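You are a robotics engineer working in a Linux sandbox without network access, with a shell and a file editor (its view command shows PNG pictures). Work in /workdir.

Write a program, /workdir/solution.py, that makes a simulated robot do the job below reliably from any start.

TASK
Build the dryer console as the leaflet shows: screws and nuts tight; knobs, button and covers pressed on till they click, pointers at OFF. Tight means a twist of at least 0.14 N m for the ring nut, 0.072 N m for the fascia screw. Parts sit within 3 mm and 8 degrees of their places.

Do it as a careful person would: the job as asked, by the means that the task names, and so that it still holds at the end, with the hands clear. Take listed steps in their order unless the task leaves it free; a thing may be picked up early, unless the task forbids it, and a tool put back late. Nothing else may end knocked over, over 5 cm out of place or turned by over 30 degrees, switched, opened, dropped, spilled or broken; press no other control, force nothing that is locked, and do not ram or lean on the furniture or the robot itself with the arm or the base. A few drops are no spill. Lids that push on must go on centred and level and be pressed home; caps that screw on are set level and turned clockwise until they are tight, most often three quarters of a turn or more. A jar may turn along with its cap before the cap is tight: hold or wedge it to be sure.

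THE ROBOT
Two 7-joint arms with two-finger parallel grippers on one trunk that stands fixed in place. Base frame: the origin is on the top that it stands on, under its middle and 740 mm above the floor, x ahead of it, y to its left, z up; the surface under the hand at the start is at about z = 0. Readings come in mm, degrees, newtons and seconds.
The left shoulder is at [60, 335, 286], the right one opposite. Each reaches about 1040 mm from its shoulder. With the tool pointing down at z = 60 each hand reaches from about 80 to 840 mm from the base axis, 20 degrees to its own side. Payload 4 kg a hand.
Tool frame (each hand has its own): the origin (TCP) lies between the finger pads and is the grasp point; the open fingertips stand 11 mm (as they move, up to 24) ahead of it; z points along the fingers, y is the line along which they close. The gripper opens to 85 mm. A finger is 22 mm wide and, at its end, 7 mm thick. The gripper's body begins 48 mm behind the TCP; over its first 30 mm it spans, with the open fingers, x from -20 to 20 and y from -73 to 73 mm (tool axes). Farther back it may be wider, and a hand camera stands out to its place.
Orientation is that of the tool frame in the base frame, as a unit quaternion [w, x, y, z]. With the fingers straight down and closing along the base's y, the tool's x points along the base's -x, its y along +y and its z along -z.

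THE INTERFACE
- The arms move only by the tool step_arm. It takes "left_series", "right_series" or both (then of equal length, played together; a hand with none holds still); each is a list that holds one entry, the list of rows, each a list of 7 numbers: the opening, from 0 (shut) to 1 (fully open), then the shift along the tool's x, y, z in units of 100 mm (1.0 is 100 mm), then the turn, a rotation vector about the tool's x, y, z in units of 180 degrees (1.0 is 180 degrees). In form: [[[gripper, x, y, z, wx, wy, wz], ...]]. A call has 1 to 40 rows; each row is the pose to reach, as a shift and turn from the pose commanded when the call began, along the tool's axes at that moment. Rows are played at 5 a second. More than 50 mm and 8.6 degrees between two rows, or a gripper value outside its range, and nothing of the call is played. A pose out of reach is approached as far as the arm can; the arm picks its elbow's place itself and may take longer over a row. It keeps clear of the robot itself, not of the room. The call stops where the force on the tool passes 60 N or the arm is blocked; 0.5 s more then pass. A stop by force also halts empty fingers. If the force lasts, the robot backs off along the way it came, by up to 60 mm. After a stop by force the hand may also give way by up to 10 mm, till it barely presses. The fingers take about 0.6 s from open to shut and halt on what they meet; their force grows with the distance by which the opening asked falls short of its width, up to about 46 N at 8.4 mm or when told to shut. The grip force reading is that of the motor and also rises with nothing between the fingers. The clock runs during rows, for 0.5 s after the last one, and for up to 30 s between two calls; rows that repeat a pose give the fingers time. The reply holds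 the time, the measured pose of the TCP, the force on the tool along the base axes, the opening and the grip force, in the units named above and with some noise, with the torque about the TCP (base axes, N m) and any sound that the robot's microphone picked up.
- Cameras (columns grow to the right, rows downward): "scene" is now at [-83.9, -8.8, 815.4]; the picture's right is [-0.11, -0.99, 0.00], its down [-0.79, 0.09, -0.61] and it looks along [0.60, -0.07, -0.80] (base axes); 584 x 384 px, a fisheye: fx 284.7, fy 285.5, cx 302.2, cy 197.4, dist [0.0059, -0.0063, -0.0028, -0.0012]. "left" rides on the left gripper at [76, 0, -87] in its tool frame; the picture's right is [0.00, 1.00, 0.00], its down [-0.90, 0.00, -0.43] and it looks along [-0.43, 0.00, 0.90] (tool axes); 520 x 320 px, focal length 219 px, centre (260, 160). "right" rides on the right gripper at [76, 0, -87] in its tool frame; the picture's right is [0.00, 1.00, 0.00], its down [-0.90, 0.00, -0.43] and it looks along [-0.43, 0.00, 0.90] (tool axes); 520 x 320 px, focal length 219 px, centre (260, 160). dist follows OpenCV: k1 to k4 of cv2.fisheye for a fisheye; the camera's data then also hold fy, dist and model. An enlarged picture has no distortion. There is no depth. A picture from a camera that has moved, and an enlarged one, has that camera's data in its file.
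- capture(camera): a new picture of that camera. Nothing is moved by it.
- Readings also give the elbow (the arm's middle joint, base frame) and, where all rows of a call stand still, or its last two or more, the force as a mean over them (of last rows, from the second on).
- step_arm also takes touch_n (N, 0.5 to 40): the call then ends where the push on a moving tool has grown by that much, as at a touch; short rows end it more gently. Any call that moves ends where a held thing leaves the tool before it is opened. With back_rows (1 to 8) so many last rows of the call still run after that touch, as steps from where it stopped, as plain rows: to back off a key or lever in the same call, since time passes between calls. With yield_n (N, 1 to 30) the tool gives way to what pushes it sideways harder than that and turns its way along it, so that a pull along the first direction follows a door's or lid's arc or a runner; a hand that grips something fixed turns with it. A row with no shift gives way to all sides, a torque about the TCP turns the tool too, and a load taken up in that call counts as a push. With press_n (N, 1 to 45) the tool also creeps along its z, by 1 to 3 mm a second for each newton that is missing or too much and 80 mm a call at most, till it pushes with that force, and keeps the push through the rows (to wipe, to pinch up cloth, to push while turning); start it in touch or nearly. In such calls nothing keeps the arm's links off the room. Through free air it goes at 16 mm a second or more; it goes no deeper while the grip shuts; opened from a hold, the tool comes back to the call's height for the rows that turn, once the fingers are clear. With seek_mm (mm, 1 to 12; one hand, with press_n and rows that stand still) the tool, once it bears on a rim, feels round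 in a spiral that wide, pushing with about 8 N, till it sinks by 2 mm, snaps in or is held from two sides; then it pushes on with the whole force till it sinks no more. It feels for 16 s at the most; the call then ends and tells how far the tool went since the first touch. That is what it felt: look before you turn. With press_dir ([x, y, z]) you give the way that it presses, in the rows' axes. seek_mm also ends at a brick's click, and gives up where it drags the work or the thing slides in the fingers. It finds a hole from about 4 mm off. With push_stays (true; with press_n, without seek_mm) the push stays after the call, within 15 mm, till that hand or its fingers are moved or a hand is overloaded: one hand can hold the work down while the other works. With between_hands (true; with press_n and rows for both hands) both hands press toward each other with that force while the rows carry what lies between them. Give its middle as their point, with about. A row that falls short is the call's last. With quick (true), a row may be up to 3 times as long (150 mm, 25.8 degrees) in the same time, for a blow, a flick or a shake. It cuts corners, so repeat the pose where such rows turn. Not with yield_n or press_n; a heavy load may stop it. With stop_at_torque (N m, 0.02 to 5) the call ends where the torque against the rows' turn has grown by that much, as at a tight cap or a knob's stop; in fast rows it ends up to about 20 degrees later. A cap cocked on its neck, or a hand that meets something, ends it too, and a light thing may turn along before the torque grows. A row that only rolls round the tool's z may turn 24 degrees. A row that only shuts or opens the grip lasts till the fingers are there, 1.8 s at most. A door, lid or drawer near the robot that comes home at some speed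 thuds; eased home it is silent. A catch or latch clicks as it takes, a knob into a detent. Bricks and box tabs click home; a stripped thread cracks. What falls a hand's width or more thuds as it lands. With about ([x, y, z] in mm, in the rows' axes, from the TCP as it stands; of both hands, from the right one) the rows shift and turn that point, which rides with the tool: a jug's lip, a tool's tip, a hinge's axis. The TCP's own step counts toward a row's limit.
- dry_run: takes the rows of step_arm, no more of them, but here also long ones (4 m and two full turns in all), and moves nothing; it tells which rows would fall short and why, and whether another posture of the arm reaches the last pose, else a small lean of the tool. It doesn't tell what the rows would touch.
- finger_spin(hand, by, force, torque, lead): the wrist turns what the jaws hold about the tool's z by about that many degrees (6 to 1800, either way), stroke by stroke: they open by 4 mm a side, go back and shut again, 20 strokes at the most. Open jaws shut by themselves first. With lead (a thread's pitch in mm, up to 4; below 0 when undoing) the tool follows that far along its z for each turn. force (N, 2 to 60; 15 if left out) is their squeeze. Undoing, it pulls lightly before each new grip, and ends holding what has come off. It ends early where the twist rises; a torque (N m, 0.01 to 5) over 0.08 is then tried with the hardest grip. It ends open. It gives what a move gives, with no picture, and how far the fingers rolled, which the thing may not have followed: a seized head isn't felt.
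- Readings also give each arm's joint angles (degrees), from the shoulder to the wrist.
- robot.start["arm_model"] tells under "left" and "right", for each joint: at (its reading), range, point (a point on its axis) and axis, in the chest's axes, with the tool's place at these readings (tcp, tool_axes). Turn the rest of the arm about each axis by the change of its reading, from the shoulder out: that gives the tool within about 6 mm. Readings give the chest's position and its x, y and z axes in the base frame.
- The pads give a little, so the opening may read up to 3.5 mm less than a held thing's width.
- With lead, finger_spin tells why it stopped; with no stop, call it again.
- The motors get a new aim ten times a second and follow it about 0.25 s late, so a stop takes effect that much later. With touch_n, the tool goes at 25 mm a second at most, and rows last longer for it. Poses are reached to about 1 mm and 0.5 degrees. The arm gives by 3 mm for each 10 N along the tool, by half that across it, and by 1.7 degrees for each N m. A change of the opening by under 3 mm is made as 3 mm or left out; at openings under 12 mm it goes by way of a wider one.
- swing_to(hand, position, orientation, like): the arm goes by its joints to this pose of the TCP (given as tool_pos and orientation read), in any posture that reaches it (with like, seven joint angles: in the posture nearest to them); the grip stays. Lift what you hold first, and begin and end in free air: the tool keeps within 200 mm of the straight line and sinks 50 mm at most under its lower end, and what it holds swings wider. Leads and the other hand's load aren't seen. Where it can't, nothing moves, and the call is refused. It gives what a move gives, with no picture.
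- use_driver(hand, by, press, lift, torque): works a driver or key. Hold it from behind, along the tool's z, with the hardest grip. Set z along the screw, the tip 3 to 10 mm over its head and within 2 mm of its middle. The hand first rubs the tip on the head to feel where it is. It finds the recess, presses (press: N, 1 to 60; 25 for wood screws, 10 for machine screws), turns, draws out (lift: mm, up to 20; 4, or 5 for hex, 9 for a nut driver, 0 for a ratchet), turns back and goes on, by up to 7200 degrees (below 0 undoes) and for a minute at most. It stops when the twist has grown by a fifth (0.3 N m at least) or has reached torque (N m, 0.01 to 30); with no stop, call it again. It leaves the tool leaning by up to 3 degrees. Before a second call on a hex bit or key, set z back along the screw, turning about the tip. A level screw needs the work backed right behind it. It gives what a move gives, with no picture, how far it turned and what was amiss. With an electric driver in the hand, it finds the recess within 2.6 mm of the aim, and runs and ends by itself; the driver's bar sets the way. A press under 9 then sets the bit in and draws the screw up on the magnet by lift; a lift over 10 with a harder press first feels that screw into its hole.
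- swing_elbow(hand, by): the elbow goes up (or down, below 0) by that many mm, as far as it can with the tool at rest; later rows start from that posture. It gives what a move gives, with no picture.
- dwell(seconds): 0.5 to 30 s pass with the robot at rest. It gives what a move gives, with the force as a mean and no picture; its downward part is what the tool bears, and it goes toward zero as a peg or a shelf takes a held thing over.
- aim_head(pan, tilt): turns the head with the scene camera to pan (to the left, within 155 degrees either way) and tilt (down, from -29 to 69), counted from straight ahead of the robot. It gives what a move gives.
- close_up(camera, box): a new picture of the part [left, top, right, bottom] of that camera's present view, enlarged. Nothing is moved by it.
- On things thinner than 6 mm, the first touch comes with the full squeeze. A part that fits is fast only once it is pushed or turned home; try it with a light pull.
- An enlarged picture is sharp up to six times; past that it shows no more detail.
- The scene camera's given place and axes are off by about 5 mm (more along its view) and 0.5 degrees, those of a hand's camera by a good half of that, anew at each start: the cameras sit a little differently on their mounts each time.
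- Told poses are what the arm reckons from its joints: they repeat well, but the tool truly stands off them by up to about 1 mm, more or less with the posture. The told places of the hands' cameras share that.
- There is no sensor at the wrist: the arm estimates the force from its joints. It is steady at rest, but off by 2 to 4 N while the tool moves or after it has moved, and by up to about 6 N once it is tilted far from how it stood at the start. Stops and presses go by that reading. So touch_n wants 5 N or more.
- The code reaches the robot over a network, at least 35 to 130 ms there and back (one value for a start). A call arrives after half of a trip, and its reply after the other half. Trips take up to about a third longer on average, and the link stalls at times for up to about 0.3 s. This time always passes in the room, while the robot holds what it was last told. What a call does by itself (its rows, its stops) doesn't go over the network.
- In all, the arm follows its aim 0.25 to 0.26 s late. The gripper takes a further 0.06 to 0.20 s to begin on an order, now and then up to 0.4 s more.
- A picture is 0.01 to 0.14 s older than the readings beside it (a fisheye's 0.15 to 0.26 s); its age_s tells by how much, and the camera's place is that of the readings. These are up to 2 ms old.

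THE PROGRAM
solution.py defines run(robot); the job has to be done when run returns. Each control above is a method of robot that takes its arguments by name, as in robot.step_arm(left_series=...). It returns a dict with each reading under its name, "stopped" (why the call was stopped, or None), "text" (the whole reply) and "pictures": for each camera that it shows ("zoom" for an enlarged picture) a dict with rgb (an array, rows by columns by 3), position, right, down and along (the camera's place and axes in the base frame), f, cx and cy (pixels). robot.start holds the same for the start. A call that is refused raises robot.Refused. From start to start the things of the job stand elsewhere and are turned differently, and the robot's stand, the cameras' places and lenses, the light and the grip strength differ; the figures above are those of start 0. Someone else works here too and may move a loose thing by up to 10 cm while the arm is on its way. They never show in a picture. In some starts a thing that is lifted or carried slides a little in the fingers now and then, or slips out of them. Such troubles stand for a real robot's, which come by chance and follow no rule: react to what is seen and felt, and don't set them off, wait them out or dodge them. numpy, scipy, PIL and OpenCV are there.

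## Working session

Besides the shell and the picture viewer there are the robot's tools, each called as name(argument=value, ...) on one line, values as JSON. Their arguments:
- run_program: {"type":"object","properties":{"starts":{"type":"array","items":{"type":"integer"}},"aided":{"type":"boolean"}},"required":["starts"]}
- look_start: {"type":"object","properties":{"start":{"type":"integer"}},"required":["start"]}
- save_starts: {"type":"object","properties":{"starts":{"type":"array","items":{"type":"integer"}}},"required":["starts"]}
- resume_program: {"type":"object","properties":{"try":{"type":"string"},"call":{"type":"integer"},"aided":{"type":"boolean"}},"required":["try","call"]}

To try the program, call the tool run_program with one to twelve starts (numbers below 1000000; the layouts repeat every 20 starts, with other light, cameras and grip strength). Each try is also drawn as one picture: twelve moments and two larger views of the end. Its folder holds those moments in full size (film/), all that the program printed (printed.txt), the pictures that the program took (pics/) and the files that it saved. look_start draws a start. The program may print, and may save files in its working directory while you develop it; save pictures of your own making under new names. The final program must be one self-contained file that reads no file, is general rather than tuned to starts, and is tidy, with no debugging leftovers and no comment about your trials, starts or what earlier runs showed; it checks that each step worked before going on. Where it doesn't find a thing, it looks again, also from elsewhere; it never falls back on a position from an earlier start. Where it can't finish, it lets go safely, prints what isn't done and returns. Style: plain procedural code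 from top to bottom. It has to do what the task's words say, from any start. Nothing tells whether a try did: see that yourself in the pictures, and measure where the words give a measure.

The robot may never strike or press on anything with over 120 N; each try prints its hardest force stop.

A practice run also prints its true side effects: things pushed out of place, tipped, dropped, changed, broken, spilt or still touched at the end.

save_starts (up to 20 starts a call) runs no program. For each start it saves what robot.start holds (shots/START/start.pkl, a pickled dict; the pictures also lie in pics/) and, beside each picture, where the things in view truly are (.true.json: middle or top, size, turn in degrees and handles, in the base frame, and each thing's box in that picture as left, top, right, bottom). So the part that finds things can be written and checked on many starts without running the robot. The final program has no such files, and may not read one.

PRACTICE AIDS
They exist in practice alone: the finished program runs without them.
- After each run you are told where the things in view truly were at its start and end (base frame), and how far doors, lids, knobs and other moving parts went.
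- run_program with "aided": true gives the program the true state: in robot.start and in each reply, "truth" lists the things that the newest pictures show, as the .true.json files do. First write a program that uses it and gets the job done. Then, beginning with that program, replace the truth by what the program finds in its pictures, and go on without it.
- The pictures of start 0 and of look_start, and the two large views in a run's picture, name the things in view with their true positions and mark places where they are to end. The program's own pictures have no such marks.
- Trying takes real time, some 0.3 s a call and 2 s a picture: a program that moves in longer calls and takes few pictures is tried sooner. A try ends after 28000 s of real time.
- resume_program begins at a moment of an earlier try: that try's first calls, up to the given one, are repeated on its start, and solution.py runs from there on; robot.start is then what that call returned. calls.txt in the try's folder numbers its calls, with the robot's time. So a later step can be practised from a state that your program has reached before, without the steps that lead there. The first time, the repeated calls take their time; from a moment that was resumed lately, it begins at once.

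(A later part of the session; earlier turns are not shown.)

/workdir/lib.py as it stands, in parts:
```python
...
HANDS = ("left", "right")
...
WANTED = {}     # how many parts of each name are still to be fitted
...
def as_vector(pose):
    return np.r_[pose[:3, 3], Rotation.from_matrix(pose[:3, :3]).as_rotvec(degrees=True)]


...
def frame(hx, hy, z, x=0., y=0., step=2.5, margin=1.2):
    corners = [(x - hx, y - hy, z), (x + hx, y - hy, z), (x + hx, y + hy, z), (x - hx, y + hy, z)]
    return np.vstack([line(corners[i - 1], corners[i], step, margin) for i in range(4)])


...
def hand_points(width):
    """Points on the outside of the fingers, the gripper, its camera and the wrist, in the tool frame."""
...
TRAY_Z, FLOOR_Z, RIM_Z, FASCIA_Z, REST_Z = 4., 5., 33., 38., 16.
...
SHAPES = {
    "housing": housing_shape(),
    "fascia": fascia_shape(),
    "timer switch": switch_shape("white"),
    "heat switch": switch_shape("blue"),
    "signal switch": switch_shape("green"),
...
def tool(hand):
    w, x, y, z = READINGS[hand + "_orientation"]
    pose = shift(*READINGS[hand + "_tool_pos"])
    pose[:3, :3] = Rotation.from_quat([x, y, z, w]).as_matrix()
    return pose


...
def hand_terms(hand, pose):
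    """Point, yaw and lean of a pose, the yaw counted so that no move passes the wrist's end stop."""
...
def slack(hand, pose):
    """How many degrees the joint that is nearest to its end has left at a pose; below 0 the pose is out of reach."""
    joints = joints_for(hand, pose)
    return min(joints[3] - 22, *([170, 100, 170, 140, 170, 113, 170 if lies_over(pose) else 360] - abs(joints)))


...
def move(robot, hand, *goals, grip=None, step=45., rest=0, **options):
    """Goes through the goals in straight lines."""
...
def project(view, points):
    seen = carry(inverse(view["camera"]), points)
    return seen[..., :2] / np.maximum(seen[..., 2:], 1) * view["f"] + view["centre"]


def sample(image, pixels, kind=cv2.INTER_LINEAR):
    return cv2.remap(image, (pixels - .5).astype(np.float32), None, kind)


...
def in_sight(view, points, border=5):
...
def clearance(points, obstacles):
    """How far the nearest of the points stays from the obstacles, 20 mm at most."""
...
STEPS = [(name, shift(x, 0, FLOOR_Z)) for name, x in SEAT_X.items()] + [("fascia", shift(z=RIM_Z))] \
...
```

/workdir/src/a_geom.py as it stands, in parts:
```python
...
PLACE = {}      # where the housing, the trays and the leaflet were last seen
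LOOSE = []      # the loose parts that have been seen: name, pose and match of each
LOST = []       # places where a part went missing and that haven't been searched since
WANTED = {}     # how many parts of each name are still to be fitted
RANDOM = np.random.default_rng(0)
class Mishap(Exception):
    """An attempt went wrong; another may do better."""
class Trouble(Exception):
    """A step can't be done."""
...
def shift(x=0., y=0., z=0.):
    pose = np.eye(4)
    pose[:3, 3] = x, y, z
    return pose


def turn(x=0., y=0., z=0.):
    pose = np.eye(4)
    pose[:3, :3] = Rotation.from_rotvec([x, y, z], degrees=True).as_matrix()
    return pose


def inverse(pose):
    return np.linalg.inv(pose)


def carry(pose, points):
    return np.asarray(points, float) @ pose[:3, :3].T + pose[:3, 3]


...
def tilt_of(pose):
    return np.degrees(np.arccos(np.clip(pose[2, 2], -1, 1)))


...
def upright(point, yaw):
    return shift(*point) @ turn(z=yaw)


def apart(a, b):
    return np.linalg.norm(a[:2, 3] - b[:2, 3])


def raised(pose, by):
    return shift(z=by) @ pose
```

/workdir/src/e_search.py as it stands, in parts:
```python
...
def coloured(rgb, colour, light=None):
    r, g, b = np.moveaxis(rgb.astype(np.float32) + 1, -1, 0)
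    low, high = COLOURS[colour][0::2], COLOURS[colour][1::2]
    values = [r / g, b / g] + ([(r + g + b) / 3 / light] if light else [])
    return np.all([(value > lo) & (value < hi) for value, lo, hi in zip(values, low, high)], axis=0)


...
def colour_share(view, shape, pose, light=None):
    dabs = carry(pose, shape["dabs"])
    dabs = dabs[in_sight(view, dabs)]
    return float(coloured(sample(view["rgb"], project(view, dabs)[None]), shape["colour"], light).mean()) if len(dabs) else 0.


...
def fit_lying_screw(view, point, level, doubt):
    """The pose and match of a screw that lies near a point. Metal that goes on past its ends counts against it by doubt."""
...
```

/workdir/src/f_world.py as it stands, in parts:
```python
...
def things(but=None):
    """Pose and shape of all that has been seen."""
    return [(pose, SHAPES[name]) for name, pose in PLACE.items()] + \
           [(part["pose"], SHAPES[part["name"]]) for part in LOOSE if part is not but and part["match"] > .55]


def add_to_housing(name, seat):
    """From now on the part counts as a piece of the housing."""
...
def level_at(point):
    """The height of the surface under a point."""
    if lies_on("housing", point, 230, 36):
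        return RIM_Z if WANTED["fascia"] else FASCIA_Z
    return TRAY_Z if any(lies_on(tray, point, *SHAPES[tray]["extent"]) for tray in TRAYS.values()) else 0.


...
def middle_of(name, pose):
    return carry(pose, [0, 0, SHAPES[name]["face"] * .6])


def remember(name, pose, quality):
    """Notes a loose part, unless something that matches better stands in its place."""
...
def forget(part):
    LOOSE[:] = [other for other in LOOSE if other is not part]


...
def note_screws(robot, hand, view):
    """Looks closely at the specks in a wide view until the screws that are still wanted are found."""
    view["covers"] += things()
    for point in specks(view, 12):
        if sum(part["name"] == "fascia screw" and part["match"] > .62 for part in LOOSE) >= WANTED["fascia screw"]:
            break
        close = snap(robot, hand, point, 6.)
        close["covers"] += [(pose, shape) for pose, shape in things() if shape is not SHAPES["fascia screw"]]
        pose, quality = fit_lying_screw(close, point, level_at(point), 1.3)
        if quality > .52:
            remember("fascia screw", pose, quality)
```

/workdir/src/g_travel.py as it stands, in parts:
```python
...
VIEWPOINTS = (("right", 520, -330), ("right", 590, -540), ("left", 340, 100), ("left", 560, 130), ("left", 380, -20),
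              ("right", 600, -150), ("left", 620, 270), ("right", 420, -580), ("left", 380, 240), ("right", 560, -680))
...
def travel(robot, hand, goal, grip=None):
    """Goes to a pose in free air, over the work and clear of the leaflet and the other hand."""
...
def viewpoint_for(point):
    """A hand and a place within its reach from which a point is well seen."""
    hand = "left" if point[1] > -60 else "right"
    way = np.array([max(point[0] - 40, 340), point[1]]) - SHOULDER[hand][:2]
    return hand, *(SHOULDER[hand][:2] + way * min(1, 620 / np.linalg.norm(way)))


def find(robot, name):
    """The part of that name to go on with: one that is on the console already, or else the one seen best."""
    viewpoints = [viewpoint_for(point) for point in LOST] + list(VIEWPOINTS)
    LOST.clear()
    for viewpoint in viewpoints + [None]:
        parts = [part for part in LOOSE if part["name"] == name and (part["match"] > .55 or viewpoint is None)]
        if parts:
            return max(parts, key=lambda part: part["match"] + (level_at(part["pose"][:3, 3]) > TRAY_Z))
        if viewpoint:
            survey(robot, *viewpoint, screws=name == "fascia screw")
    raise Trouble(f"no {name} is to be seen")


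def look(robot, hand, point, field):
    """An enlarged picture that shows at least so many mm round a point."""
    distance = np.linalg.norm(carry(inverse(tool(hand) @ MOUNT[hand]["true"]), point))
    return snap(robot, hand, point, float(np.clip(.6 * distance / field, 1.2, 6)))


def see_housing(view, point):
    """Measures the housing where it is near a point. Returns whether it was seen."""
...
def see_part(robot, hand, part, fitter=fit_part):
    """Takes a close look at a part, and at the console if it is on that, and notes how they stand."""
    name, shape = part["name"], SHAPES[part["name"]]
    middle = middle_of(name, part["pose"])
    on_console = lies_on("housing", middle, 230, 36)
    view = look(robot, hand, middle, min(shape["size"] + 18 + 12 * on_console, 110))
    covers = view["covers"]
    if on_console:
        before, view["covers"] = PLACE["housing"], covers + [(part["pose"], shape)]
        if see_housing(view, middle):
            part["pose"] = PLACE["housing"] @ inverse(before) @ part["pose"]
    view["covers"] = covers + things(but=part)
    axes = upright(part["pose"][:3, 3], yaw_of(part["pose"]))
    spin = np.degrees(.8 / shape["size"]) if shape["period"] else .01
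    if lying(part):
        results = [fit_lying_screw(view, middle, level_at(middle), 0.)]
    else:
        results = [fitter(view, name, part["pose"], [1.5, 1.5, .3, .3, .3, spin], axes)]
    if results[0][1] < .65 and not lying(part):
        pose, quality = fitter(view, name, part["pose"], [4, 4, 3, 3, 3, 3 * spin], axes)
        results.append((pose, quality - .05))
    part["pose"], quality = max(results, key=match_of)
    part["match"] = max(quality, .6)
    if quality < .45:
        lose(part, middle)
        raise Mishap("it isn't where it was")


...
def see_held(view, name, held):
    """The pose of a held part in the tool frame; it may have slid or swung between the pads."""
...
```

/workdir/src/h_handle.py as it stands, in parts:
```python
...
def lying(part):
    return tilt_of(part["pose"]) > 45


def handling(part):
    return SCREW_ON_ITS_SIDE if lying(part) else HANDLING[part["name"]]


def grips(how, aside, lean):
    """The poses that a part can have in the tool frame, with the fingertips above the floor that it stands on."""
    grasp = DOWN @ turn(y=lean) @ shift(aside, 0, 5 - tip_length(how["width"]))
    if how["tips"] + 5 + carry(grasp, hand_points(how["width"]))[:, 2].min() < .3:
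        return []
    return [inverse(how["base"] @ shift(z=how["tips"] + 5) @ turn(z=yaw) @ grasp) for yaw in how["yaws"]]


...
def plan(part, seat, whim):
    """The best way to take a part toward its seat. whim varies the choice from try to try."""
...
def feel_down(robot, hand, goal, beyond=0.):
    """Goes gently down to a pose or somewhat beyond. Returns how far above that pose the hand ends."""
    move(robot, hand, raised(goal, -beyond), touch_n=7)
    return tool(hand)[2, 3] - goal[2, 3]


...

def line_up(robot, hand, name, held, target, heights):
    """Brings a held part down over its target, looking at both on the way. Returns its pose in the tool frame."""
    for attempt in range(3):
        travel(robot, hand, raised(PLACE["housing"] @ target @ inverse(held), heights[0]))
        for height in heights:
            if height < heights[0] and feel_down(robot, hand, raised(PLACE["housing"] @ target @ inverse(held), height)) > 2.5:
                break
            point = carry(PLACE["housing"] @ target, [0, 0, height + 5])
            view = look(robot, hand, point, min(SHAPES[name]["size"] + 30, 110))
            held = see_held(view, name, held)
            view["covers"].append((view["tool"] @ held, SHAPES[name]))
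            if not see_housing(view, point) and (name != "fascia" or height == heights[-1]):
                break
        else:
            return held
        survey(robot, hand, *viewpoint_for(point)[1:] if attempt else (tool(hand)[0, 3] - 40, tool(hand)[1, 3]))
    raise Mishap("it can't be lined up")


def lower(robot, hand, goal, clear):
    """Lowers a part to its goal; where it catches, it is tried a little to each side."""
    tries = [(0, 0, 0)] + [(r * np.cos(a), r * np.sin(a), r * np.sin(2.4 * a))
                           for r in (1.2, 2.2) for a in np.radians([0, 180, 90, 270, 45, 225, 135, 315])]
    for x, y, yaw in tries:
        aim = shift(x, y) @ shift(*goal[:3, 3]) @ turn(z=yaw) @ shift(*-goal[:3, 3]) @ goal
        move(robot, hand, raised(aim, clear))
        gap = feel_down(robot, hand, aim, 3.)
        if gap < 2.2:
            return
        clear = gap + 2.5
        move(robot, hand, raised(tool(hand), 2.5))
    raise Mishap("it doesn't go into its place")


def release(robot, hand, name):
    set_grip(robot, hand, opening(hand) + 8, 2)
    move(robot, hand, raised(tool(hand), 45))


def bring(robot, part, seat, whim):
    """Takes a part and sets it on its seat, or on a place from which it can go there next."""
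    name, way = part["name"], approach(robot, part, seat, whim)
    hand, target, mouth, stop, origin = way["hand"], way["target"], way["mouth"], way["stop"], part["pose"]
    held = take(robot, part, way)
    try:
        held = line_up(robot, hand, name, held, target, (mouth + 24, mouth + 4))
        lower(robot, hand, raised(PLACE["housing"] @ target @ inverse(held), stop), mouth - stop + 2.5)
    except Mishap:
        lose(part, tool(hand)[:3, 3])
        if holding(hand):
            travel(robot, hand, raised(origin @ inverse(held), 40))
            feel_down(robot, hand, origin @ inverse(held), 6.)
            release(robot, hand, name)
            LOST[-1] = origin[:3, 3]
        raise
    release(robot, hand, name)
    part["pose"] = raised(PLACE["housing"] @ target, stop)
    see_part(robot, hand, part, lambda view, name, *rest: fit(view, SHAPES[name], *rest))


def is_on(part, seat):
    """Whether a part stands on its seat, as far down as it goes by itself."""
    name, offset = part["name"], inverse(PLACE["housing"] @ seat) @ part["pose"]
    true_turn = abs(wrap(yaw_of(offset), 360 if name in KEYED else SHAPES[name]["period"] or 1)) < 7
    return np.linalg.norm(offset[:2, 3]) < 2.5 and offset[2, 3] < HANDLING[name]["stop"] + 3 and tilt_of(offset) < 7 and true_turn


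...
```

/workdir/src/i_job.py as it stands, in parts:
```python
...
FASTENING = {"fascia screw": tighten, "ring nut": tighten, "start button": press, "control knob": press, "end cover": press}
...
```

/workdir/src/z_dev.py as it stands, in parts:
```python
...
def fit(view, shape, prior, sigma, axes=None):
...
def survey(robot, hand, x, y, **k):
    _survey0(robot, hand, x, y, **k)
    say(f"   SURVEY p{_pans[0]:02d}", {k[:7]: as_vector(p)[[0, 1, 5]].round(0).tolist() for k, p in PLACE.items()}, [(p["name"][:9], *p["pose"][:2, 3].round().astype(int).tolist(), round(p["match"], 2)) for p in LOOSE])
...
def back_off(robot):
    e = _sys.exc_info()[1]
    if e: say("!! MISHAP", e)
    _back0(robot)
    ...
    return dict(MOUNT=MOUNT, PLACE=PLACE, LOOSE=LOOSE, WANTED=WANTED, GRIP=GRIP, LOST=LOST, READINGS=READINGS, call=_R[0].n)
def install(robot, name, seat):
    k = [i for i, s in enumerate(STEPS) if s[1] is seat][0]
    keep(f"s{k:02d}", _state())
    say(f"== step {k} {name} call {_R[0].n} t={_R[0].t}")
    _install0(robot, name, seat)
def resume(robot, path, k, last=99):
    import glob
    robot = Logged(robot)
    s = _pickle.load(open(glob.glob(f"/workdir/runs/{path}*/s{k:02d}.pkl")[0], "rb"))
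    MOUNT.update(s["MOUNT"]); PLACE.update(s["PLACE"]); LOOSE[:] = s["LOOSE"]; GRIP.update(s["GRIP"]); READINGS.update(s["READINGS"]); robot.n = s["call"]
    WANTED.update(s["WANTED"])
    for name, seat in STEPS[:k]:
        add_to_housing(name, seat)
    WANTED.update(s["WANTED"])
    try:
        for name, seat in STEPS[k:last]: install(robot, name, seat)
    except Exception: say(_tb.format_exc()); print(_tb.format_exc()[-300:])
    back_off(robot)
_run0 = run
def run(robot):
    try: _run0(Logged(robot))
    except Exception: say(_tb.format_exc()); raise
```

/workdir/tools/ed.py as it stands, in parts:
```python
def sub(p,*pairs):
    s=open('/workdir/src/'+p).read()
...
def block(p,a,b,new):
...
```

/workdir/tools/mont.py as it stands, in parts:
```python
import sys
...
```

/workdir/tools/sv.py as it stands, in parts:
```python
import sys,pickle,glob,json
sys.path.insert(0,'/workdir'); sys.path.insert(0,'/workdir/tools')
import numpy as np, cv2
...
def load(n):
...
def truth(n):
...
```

```bash
cd /workdir && cat > /tmp/e2.py <<'EOF'
import sys; sys.path.insert(0,'/workdir/tools')
from ed import *
block('h_handle.py','def line_up','def release','''def line_up(robot, hand, name, held, target, heights):
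    """Brings a held part down over its target, looking at both on the way. Returns its pose in the tool frame."""
    for attempt in range(3):
        travel(robot, hand, raised(PLACE["housing"] @ target @ inverse(held), heights[0]))
        for height in heights:
            if height < heights[0] and feel_down(robot, hand, raised(PLACE["housing"] @ target @ inverse(held), height)) > 2.5:
                break
            point = carry(PLACE["housing"] @ target, [0, 0, height + 5])
            held, seen = see_both(robot, hand, name, held, point)
            if not seen and (name != "fascia" or height == heights[-1]):
                break
        else:
            return held
        survey(robot, hand, *viewpoint_for(point)[1:] if attempt else (tool(hand)[0, 3] - 40, tool(hand)[1, 3]))
    raise Mishap("it can't be lined up")


def lower(robot, hand, name, held, goal, clear):
    """Lowers a held part to its goal; where it catches, it is tried a little to each side."""
    tries = [(0, 0, 0)] + [(r * np.cos(a), r * np.sin(a), r * np.sin(2.4 * a))
                           for r in (1.2, 2.2) for a in np.radians([0, 180, 90, 270, 45, 225, 135, 315])]
    for x, y, yaw in tries:
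        aim = shift(x, y) @ shift(*goal[:3, 3]) @ turn(z=yaw) @ shift(*-goal[:3, 3]) @ goal @ inverse(held)
        move(robot, hand, raised(aim, clear))
        gap = feel_down(robot, hand, aim, 3.)
        if gap < 2.2 and name == "fascia screw" and tilt_of(goal) < 45:
            held = see_pushed_back(robot, hand, name, held)
            gap = (tool(hand) @ held)[2, 3] - goal[2, 3]
        if gap < 2.2:
            return
        clear = gap + 2.5
        move(robot, hand, raised(tool(hand), 2.5))
    raise Mishap("it doesn't go into its place")


''')
sub('h_handle.py',
('lower(robot, hand, raised(PLACE["housing"] @ target @ inverse(held), stop), mouth - stop + 2.5)',
 'lower(robot, hand, name, held, raised(PLACE["housing"] @ target, stop), mouth - stop + 2.5)'))
open('/workdir/src/g_travel.py','a').write('''

def see_both(robot, hand, name, held, point):
    """Measures a held part and the housing under it. Returns the part's pose in the tool frame, and whether the housing was seen."""
    for margin in (30, 75):
        view = look(robot, hand, point, min(SHAPES[name]["size"], 80) + margin)
        held = see_held(view, name, held)
        view["covers"].append((view["tool"] @ held, SHAPES[name]))
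        if see_housing(view, point):
            return held, True
    return held, False


def see_pushed_back(robot, hand, name, held):
    """The pose in the tool frame of a part that may have been pushed up between the pads."""
    view = look(robot, hand, middle_of(name, tool(hand) @ held), 25)
    view["covers"].append((PLACE["housing"], SHAPES["housing"]))
    pose, quality = fit(view, SHAPES[name], view["tool"] @ held, [.2, .2, 2.5, 1, 1, .01])
    return inverse(view["tool"]) @ pose if quality > .4 else held
''')
sub('g_travel.py',
('    if quality < .45:\n        lose','    if quality < (.33 if lying(part) else .45):\n        lose'))
block('g_travel.py','def find','def look','''def promise(part):
    """How well a part matched, with more for one on the console or a tray and less for each attempt that failed there."""
    failures = sum(name == part["name"] and apart(pose, part["pose"]) < 20 for name, pose in FAILED)
    level = level_at(part["pose"][:3, 3])
    return part["match"] + .1 * (level > 0) + .5 * (level > TRAY_Z) - .08 * failures


def find(robot, name):
    """The most promising part of that name; where there is none to speak of, the hands look round for it."""
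    viewpoints = [viewpoint_for(point) for point in LOST] + list(VIEWPOINTS)
    looked = not LOST
    LOST.clear()
    for viewpoint in viewpoints + [None]:
        best = max((part for part in LOOSE if part["name"] == name), key=promise, default=None)
        if best and looked and (viewpoint is None or (best["match"] > .55 and promise(best) > .4)):
            return best
        if viewpoint:
            survey(robot, *viewpoint, screws=name == "fascia screw")
            looked = True
    raise Trouble(f"no {name} is to be seen")


''')
sub('a_geom.py',("WANTED = {}","FAILED = []     # name and pose of the part at each attempt that failed\nWANTED = {}"))
sub('f_world.py',('''        close["covers"] += [(pose, shape) for pose, shape in things() if shape is not SHAPES["fascia screw"]]
        pose, quality = fit_lying_screw(close, point, level_at(point), 1.3)
''','''        close["covers"] += [(pose, shape) for pose, shape in things() if shape is not SHAPES["fascia screw"]]
        pose, quality = fit(close, SHAPES["post"], upright(point, 0), [5, 5, .1, .01, .01, .01])
        if quality > .6:
            remember("post", pose, quality)
            continue
        pose, quality = fit_lying_screw(close, point, level_at(point), 1.3)
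'''))
sub('e_search.py',('''    dabs = dabs[in_sight(view, dabs)]
    return float(coloured(sample(view["rgb"], project(view, dabs)[None]), shape["colour"], light).mean()) if len(dabs) else 0.
''','''    shown = in_sight(view, dabs)
    right = coloured(sample(view["rgb"], project(view, dabs)[None]), shape["colour"], light)[0] & shown
    return right.sum() / max(shown.sum() if shape["size"] > 100 else len(dabs), 1)
'''))
block('i_job.py','def install','def run','''def install(robot, name, seat):
    """Fits one part, and goes at it again where an attempt goes wrong."""
    FAILED.clear()
    for _ in range(12):
        part = None
        try:
            part = find(robot, name)
            if not is_on(part, seat):
                bring(robot, part, seat, len(FAILED))
            if is_on(part, seat):
                if name in FASTENING:
                    FASTENING[name](robot, part, seat)
                forget(part)
                return add_to_housing(name, seat)
        except Mishap as mishap:
            print(f"{name}: {mishap}; trying again")
            FAILED.extend([(name, part["pose"])] if part else [])
            back_off(robot)
    raise Trouble(f"the {name} can't be fitted")


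''')
EOF
python3 /tmp/e2.py && ./build.sh z_dev.py && cat tools/sv.py && ls shots | head -30 && python3 -c "
import json;d=json.load(open('/workdir/shots/3/pics/000_left.true.json'));print(json.dumps(d)[:1500])"
```

```text
import sys,pickle,glob,json
sys.path.insert(0,'/workdir'); sys.path.insert(0,'/workdir/tools')
import numpy as np, cv2
from mont import mont
def load(n):
    return pickle.load(open(glob.glob(f'/workdir/runs/0[01][09]_start{n}/survey.pkl')[0],'rb'))
def truth(n):
    out=[]
    for f in glob.glob(f'/workdir/shots/{n}/pics/000_*.true.json'):
        for t in json.load(open(f))['things']:
            if not any(o['name']==t['name'] and np.linalg.norm(np.array(o['centre'])-t['centre'])<2 for o in out): out.append(t)
    return out
import lib
from lib import *
def revive(v):
    v['image']=cv2.GaussianBlur(np.sqrt(v["rgb"].astype(np.float32) + 6) * 16, (0, 0), .8); v['fields']={}
    return v
def draw(view,items,scale=1):
    im=cv2.resize(view['rgb'],None,fx=scale,fy=scale,interpolation=cv2.INTER_CUBIC).copy()
    for shape,pose,col in items:
        _,px,_=visible_edges(view,shape,pose)
        for p in px: cv2.circle(im,tuple(int(x) for x in ((p*scale-.5)*16).round()),10,col,-1,cv2.LINE_AA,4)
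    return im
def crop(view,im,point,half,scale=1,out=None):
    p=project(view,np.array(point,float))*scale
    c=cv2.getRectSubPix(im,(int(2*half*scale),int(2*half*scale)),(float(p[0]),float(p[1])))
    return c if out is None else cv2.resize(c,(out,out),interpolation=cv2.INTER_CUBIC)
0
1
10
1003
11
12
13
14
15
16
17
18
19
2
20
21
29
3
36
4
5
56
6
7
8
9
{"time_s": 0.0, "things": [{"name": "console housing", "centre": [455.0, -302.0, 17.0], "size": [460.0, 96.0, 33.0], "yaw": 88.0, "tilt": 0, "foot_top_z": [0.0, 33.0], "box": [0, 70, 264, 137]}, {"name": "timer switch", "centre": [580.0, -703.0, 32.0], "size": [34.0, 40.0, 56.0], "yaw": 89.0, "tilt": 0, "foot_top_z": [4.0, 60.0]}, {"name": "heat switch", "centre": [508.0, -702.0, 32.0], "size": [34.0, 40.0, 56.0], "yaw": 89.0, "tilt": 0, "foot_top_z": [4.0, 60.0]}, {"name": "signal switch", "centre": [652.0, -704.0, 32.0], "size": [34.0, 40.0, 56.0], "yaw": 89.0, "tilt": 0, "foot_top_z": [4.0, 60.0]}, {"name": "buzzer", "centre": [656.0, -619.0, 17.0], "size": [22.0, 22.0, 26.0], "yaw": 89.0, "tilt": 0, "foot_top_z": [4.0, 30.0], "box": [0, 196, 11, 209]}, {"name": "time display", "centre": [581.0, -618.0, 21.0], "size": [44.0, 34.0, 33.0], "yaw": 89.0, "tilt": 0, "foot_top_z": [4.0, 37.0]}, {"name": "start switch", "centre": [512.0, -617.0, 26.0], "size": [22.0, 22.0, 43.0], "yaw": 89.0, "tilt": 0, "foot_top_z": [4.0, 47.0]}, {"name": "console fascia", "centre": [589.0, -308.0, 19.0], "size": [444.0, 58.0, 5.0], "yaw": 80.0, "tilt": 0, "foot_top_z": [16.0, 21.0], "box": [13, 144, 256, 205]}, {"name": "ring nut", "centre": [682.0, 68.0, 8.0], "size": [22.0, 21.0, 8.0], "yaw": 96.0, "tilt": 0, "foot_top_z": [4.0, 12.0], "box": [321, 206, 332, 216]}, {"name": "control knob", "centre": [688.0, 12.0, 17.0], "size": [36.0, 34.0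, 26.0], "yaw": 96.0, "tilt": 0, "foot_top_z": [4.0, 3
```

```bash
cd /workdir && cat > tools/t9.py <<'EOF'
import sys,time; sys.path.insert(0,'/workdir/tools')
from sv import *
np.set_printoptions(precision=1,suppress=True,linewidth=170)
s=pickle.load(open(glob.glob(f'/workdir/runs/{sys.argv[1]}*/s00.pkl')[0],'rb'))
PLACE.update(s['PLACE']); LOOSE[:]=s['LOOSE']; WANTED.update(s['WANTED'])
only=sys.argv[2:] 
for name,seat in STEPS:
    parts=[p for p in LOOSE if p['name']==name and p['match']>.55]
    if not parts: print(name,'MISSING'); add_to_housing(name,seat); continue
    part=max(parts,key=promise)
    for i in range(4):
        t=time.time()
        try: w=plan(part,seat,0)
        except Mishap as e: print(name,e,time.time()-t); break
        pl=PLACE['housing']@w['target']@inverse(w['held'])
        if not only or any(o in name for o in only): print(name,w['hand'],w['width'],hand_terms(w['hand'],part['pose']@inverse(w['held'])).round(),'->',as_vector(w['target']).round(),hand_terms(w['hand'],pl).round(),f'slack {slack(w["hand"],pl):.0f} {time.time()-t:.1f}s', w['held'][:3,3])
        part['pose']=raised(PLACE['housing']@w['target'],w['stop'])
        if is_on(part,seat): break
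    forget(part); add_to_housing(name,seat)
EOF
for s in 0 1 2 3 4 5 6 7; do echo start $s; python3 tools/t9.py 025_start$s screw cover; done
```

```text
start 0
fascia screw left 14.7 [397. 145.  25. 108.  -0.  -0.] -> [150.   0.  40.   0. -76.   0.] [484.  11.  63. 279.  -0.  -0.] slack 53 0.7s [ 4.3 -0.  23.7]
fascia screw right 20.7 [486.  -3.  63.  99.  -0.  -0.] -> [-212.    0.   28.    0.    0.  170.] [ 540. -360.   52.  269.   76.   -1.] slack 18 0.0s [-19.3   0.   23.7]
fascia screw left 20.7 [292. 201.  25. -24.  -0.  -0.] -> [212.   0.  28.   0.   0. -20.] [477.  95.  52.  79. -75.  14.] slack 30 0.0s [-19.3   0.   23.7]
end cover right 48.0 [ 465. -437.   40.  187.    0.    0.] -> [-212.    0.   26.    0.    0.    0.] [ 540. -342.   62.  189.    0.    0.] slack 42 0.0s [-0.  -0.  36.1]
end cover right 48.0 [ 490. -519.   40.  186.    0.    0.] -> [212.   0.  26.   0.   0.   0.] [487.  79.  62. 189.   0.   0.] slack 48 0.0s [-14.   -0.   36.1]
start 1
fascia screw right 20.7 [327.  72.  25. 246.  -0.   0.] -> [-212.    0.   28.    0.    0.  150.] [ 491. -389.   52.  239.   65.  -39.] slack 31 0.0s [-19.3   0.   23.7]
fascia screw left 20.7 [363. 130.  25. 162.   0.   0.] -> [212.   0.  28.   0.   0.   0.] [504.  69.  52.  89. -76.   1.] slack 31 0.0s [-19.3   0.   23.7]
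end cover right 48.0 [ 435. -561.   39.  180.   -1.    3.] -> [-212.    0.   26.    0.    0.    0.] [ 500. -374.   62.  179.    0.    0.] slack 34 0.0s [-0.  -0.  36.1]
end cover right 48.0 [ 377. -441.   38.  247.    6.   -0.] -> [212.   0.  26.   0.   0.   0.] [518.  50.  62. 179.   0.   0.] slack 47 0.0s [-14.   -0.   36.1]
start 2
fascia screw right 20.7 [300.   9.  25. 180.   0.   0.] -> [-212.    0.   28.    0.    0.  150.] [ 422. -457.   52.  233.   60.  -46.] slack 31 0.0s [-19.3   0.   23.7]
fascia screw left 20.7 [287.  55.  25. 186.  -0.   0.] -> [212.   0.  28.   0.   0.  10.] [486.  -3.  52.  93. -76.  -4.] slack 32 0.1s [-19.3   0.   23.7]
end cover right 48.0 [ 428. -628.   40.  178.    0.    0.] -> [-212.    0.   26.    0.    0.    0.] [ 433. -442.   62.  173.    0.    0.] slack 24 0.0s [-0.  -0.  36.1]
end cover right 48.0 [ 446. -545.   40.  178.    0.    0.] -> [212.   0.  26.   0.   0.   0.] [501. -23.  62. 173.   0.   0.] slack 54 0.0s [-14.   -0.   36.1]
start 3
heat switch MISSING
fascia screw right 14.7 [420.  89.  25. 288.  -0.  -0.] -> [-212.    0.   28.    0.    0.  140.] [ 434. -526.   52.  228.   56.  -51.] slack 31 0.1s [-19.3   0.   23.7]
fascia screw right 20.7 [253. -45.  27. 294. -22. -10.] -> [212.   0.  28.   0.   0.  50.] [448. -74.  46. 138. -35. -38.] slack 39 6.4s [-2.1  0.  28.1]
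end cover right 48.0 [431. -95.  47. 268.   9.  -3.] -> [-212.    0.   26.    0.    0.    0.] [ 461. -513.   62.  178.    0.    0.] slack 33 0.2s [-14.   -0.   36.1]
end cover right 48.0 [ 442. -612.   37.   88.   -4.    2.] -> [212.   0.  26.   0.   0. 180.] [477. -89.  62. 178.   0.   0.] slack 43 0.0s [-14.    0.   36.1]
start 4
fascia screw right 20.7 [469. 106.  29. 300.  -0.  -0.] -> [-212.    0.   28.    0.    0.  150.] [ 421. -481.   52.  230.   58.  -49.] slack 32 0.0s [-19.3   0.   23.7]
fascia screw no grip on it is free 7.324263334274292
end cover right 48.0 [ 432. -564.   41.  180.   -0.    3.] -> [-212.    0.   26.    0.    0.    0.] [ 433. -467.   62.  170.    0.    0.] slack 25 0.0s [-0.  -0.  36.1]
end cover right 48.0 [ 446. -648.   41.  179.    1.    2.] -> [212.   0.  26.   0.   0.   0.] [519. -51.  62. 170.   0.   0.] slack 54 0.0s [-14.   -0.   36.1]
start 5
fascia screw right 20.7 [274.  73.  25. 294.  -0.  -0.] -> [-212.    0.   28.    0.    0.  150.] [ 501. -438.   52.  235.   63.  -43.] slack 31 0.0s [-19.3   0.   23.7]
fascia screw left 14.7 [464.  81.  25.   6.   0.  -0.] -> [212.   0.  28.   0.   0.  10.] [544.  17.  52.  95. -76.  -7.] slack 31 1.3s [-19.3   0.   23.7]
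end cover right 48.0 [ 404. -608.   40.  178.    0.    0.] -> [-212.    0.   26.    0.    0.    0.] [ 512. -423.   62.  175.    0.    0.] slack 38 0.0s [-0.  -0.  36.1]
end cover MISSING
start 6
fascia screw right 20.7 [413. -30.  25. 276.  -0.  -0.] -> [-212.    0.   28.    0.    0.  140.] [ 500. -481.   52.  232.   60.  -46.] slack 31 0.0s [-19.3   0.   23.7]
fascia screw right 20.7 [262. -32.  26. 228.  -9.   8.] -> [150.   0.  40.   0. -76.   0.] [ 497. -119.   64.  272.  -12.   -0.] slack 50 3.7s [19.5 -0.  21.1]
fascia screw left 20.7 [ 497. -124.   63.   92.    0.    0.] -> [212.   0.  28.   0.   0. -40.] [505. -28.  52.  52. -60.  46.] slack 15 0.0s [-19.3   0.   23.7]
end cover right 48.0 [ 440. -659.   40.  180.    0.    0.] -> [-212.    0.   26.    0.    0.    0.] [ 511. -466.   62.  182.    0.    0.] slack 40 0.0s [-0.  -0.  36.1]
end cover right 48.0 [ 413. -537.   38.  108.   -4.   -0.] -> [212.   0.  26.   0.   0.   0.] [508. -42.  62. 182.   0.   0.] slack 54 0.0s [-14.   -0.   36.1]
start 7
fascia screw right 20.7 [319. 189.  25. 186.  -0.   0.] -> [-212.    0.   28.    0.    0.  180.] [ 456. -356.   52.  267.   76.   -4.] slack 25 0.0s [-19.3   0.   23.7]
fascia screw left 20.7 [442. 214.  25. 228.  -0.   0.] -> [212.   0.  28.   0.   0. -10.] [483. 103.  52.  77. -74.  17.] slack 29 0.0s [-19.3   0.   23.7]
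end cover right 48.0 [ 441. -518.   40.  183.    0.    0.] -> [-212.    0.   26.    0.    0.    0.] [ 457. -338.   62.  177.    0.    0.] slack 25 0.0s [-0.  -0.  36.1]
end cover right 48.0 [ 398. -443.   40.  148.   -3.   -2.] -> [212.   0.  26.   0.   0.   0.] [493.  85.  62. 177.   0.   0.] slack 47 0.0s [-14.   -0.   36.1]
```

```bash
cd /workdir && cat > /tmp/d1.py <<'EOF'
import sys,time; sys.path.insert(0,'/workdir/tools')
from sv import *
np.set_printoptions(precision=1,suppress=True,linewidth=170)
for n in list(range(20))+[20,21,29,36,56,1003]:
    T=truth(n)
    print(n,[(t['centre'],t['yaw'],t['tilt']) for t in T if 'screw' in t['name'] and 'driver' not in t['name']],[(t['centre'][:2],t['yaw']) for t in T if 'leaflet' in t['name']])
s=pickle.load(open(glob.glob(f'/workdir/runs/025_start4*/s08.pkl')[0],'rb'))
PLACE.update(s['PLACE']); LOOSE[:]=s['LOOSE']; WANTED.update(s['WANTED'])
part=[p for p in LOOSE if p['name']=='fascia screw'][0]
print(as_vector(PLACE['leaflet']),part['pose'][:3,3])
how=handling(part)
for lean in (0,12,-12,24,-24,35,-35):
  for aside in (7.5,-7):
    for held in grips(how,aside,lean):
        pick=part['pose']@inverse(held)
        P=hand_points(14.7); c=[clearance(carry(pick,p[None]),[(PLACE['leaflet'],SHAPES['leaflet'])]) for p in P]
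        print(lean,aside,hand_terms('left',pick).round(),round(min(c),1),P[np.argmin(c)],[round(slack(h,pick)) for h in HANDS])
EOF
python3 /tmp/d1.py
```

```text
0 [([304.0, 197.0, 4.0], -21.0, 76)] []
1 [([322.0, 61.0, 4.0], -164.0, 77)] []
2 [] []
3 [([424.0, 76.0, 8.0], -75.0, 76)] []
4 [([475.0, 95.0, 8.0], -60.0, 76)] []
5 [([477.0, 83.0, 8.0], 0.0, 76)] []
6 [([415.0, -43.0, 4.0], -37.0, 77)] []
7 [] []
8 [([383.0, 98.0, 4.0], 50.0, 77)] []
9 [([259.0, -34.0, 4.0], -76.0, 76)] []
10 [] []
11 [] []
12 [] []
13 [] []
14 [] []
15 [([474.0, 181.0, 8.0], -147.0, 76)] []
16 [([291.0, 87.0, 4.0], 172.0, 77)] [([571.0, 45.0], 152.0)]
17 [([361.0, 202.0, 4.0], -15.0, 76)] []
18 [([383.0, 84.0, 4.0], 60.0, 77)] []
19 [([444.0, 245.0, 8.0], 150.0, 76)] []
20 [] []
21 [] []
29 [] []
36 [] [([571.0, 45.0], 152.0)]
56 [] [([571.0, 45.0], 152.0)]
1003 [] []
[338.4 -68.1   0.    0.    0.   89.7] [293.6 -15.4   1.7]
0 7.5 [274. -13.  25.  -6.  -0.  -0.] -9.3 [ 18.  -65.8 -65. ] [26, 22]
0 7.5 [289. -15.  25. 174.  -0.  -0.] -10.8 [-18.   65.8 -65. ] [28, 23]
0 -7 [289. -15.  25.  -6.  -0.  -0.] -10.8 [ 18.  -65.8 -65. ] [28, 23]
0 -7 [275. -13.  25. 174.  -0.  -0.] -9.4 [-18.   65.8 -65. ] [26, 22]
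12 7.5 [279. -14.  27.  -6.   1.  12.] -11.1 [ 18.  -65.8 -65. ] [35, 29]
12 7.5 [285. -14.  27. 174.  -1. -12.] -9.1 [-18.   65.8 -65. ] [20, 18]
-12 -7 [285. -14.  26.  -6.  -1. -12.] -9.0 [ 18.  -65.8 -65. ] [20, 18]
-12 -7 [279. -14.  26. 174.   1.  12.] -11.2 [-18.   65.8 -65. ] [35, 29]
24 7.5 [283. -14.  27.  -6.   3.  24.] -1.1 [ 18.  -65.8 -65. ] [45, 37]
24 7.5 [281. -14.  27. 174.  -3. -24.] -10.8 [ 18.   65.8 -65. ] [15, 14]
-24 -7 [280. -14.  27.  -6.  -3. -24.] -10.7 [-18.  -65.8 -65. ] [15, 14]
-24 -7 [283. -14.  27. 174.   3.  24.] -0.8 [-18.   65.8 -65. ] [45, 37]
35 7.5 [287. -15.  26.  -6.   4.  35.] 11.2 [ 18.  -65.8 -65. ] [43, 45]
35 7.5 [277. -14.  26. 174.  -4. -35.] -9.1 [ 18.   65.8 -65. ] [11, 13]
-35 -7 [276. -14.  26.  -6.  -4. -35.] -9.1 [-18.  -65.8 -65. ] [11, 13]
-35 -7 [287. -15.  26. 174.   4.  35.] 11.4 [-18.   65.8 -65. ] [43, 45]
```

```bash
cd /workdir && cat > /tmp/d2.py <<'EOF'
import sys,time; sys.path.insert(0,'/workdir/tools')
from sv import *
for n in (0,20,3,1003):
    print(n,[(t['name'][:12],t['centre']) for t in truth(n)])
EOF
python3 /tmp/d2.py; ls shots/20/pics; python3 tools/mont.py view/a.png 3 1.2 shots/0/pics/000_scene.png shots/0/pics/000_left.png shots/1/pics/000_left.png shots/20/pics/000_scene.png shots/20/pics/000_left.png shots/21/pics/000_left.png
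```

```text
0 [('console hous', [508.0, -134.0, 17.0]), ('timer switch', [632.0, -508.0, 32.0]), ('heat switch', [560.0, -515.0, 32.0]), ('signal switc', [704.0, -500.0, 32.0]), ('buzzer', [697.0, -415.0, 17.0]), ('time display', [623.0, -423.0, 21.0]), ('start switch', [554.0, -431.0, 26.0]), ('console fasc', [673.0, -126.0, 19.0]), ('ring nut', [628.0, 233.0, 8.0]), ('control knob', [632.0, 177.0, 17.0]), ('ring nut', [562.0, 228.0, 8.0]), ('control knob', [566.0, 171.0, 17.0]), ('ring nut', [496.0, 223.0, 8.0]), ('control knob', [501.0, 166.0, 17.0]), ('start button', [412.0, 203.0, 11.0]), ('fascia screw', [304.0, 197.0, 4.0])]
20 [('console hous', [508.0, -134.0, 17.0]), ('timer switch', [632.0, -508.0, 32.0]), ('heat switch', [560.0, -515.0, 32.0]), ('signal switc', [704.0, -500.0, 32.0]), ('buzzer', [697.0, -415.0, 17.0]), ('time display', [623.0, -423.0, 21.0]), ('start switch', [554.0, -431.0, 26.0]), ('console fasc', [673.0, -126.0, 19.0]), ('ring nut', [628.0, 233.0, 8.0]), ('control knob', [632.0, 177.0, 17.0]), ('ring nut', [562.0, 228.0, 8.0]), ('control knob', [566.0, 171.0, 17.0]), ('ring nut', [496.0, 223.0, 8.0]), ('control knob', [501.0, 166.0, 17.0]), ('start button', [412.0, 203.0, 11.0]), ('end cover', [475.0, -522.0, 15.0])]
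3 [('console hous', [455.0, -302.0, 17.0]), ('timer switch', [580.0, -703.0, 32.0]), ('heat switch', [508.0, -702.0, 32.0]), ('signal switc', [652.0, -704.0, 32.0]), ('buzzer', [656.0, -619.0, 17.0]), ('time display', [581.0, -618.0, 21.0]), ('start switch', [512.0, -617.0, 26.0]), ('console fasc', [589.0, -308.0, 19.0]), ('ring nut', [682.0, 68.0, 8.0]), ('control knob', [688.0, 12.0, 17.0]), ('ring nut', [616.0, 61.0, 8.0]), ('control knob', [622.0, 5.0, 17.0]), ('ring nut', [551.0, 54.0, 8.0]), ('control knob', [557.0, -2.0, 17.0]), ('start button', [456.0, 45.0, 11.0]), ('fascia screw', [424.0, 76.0, 8.0])]
1003 [('console hous', [455.0, -302.0, 17.0]), ('timer switch', [580.0, -703.0, 32.0]), ('heat switch', [508.0, -702.0, 32.0]), ('signal switc', [652.0, -704.0, 32.0]), ('buzzer', [656.0, -619.0, 17.0]), ('time display', [581.0, -618.0, 21.0]), ('start switch', [512.0, -617.0, 26.0]), ('console fasc', [589.0, -308.0, 19.0]), ('ring nut', [682.0, 68.0, 8.0]), ('control knob', [688.0, 12.0, 17.0]), ('ring nut', [616.0, 61.0, 8.0]), ('control knob', [622.0, 5.0, 17.0]), ('ring nut', [551.0, 54.0, 8.0]), ('control knob', [557.0, -2.0, 17.0]), ('start button', [456.0, 45.0, 11.0]), ('end cover', [422.0, -698.0, 15.0])]
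000_left.json
000_left.png
000_left.true.json
000_right.json
000_right.png
000_right.true.json
000_scene.json
000_scene.png
000_scene.true.json
```

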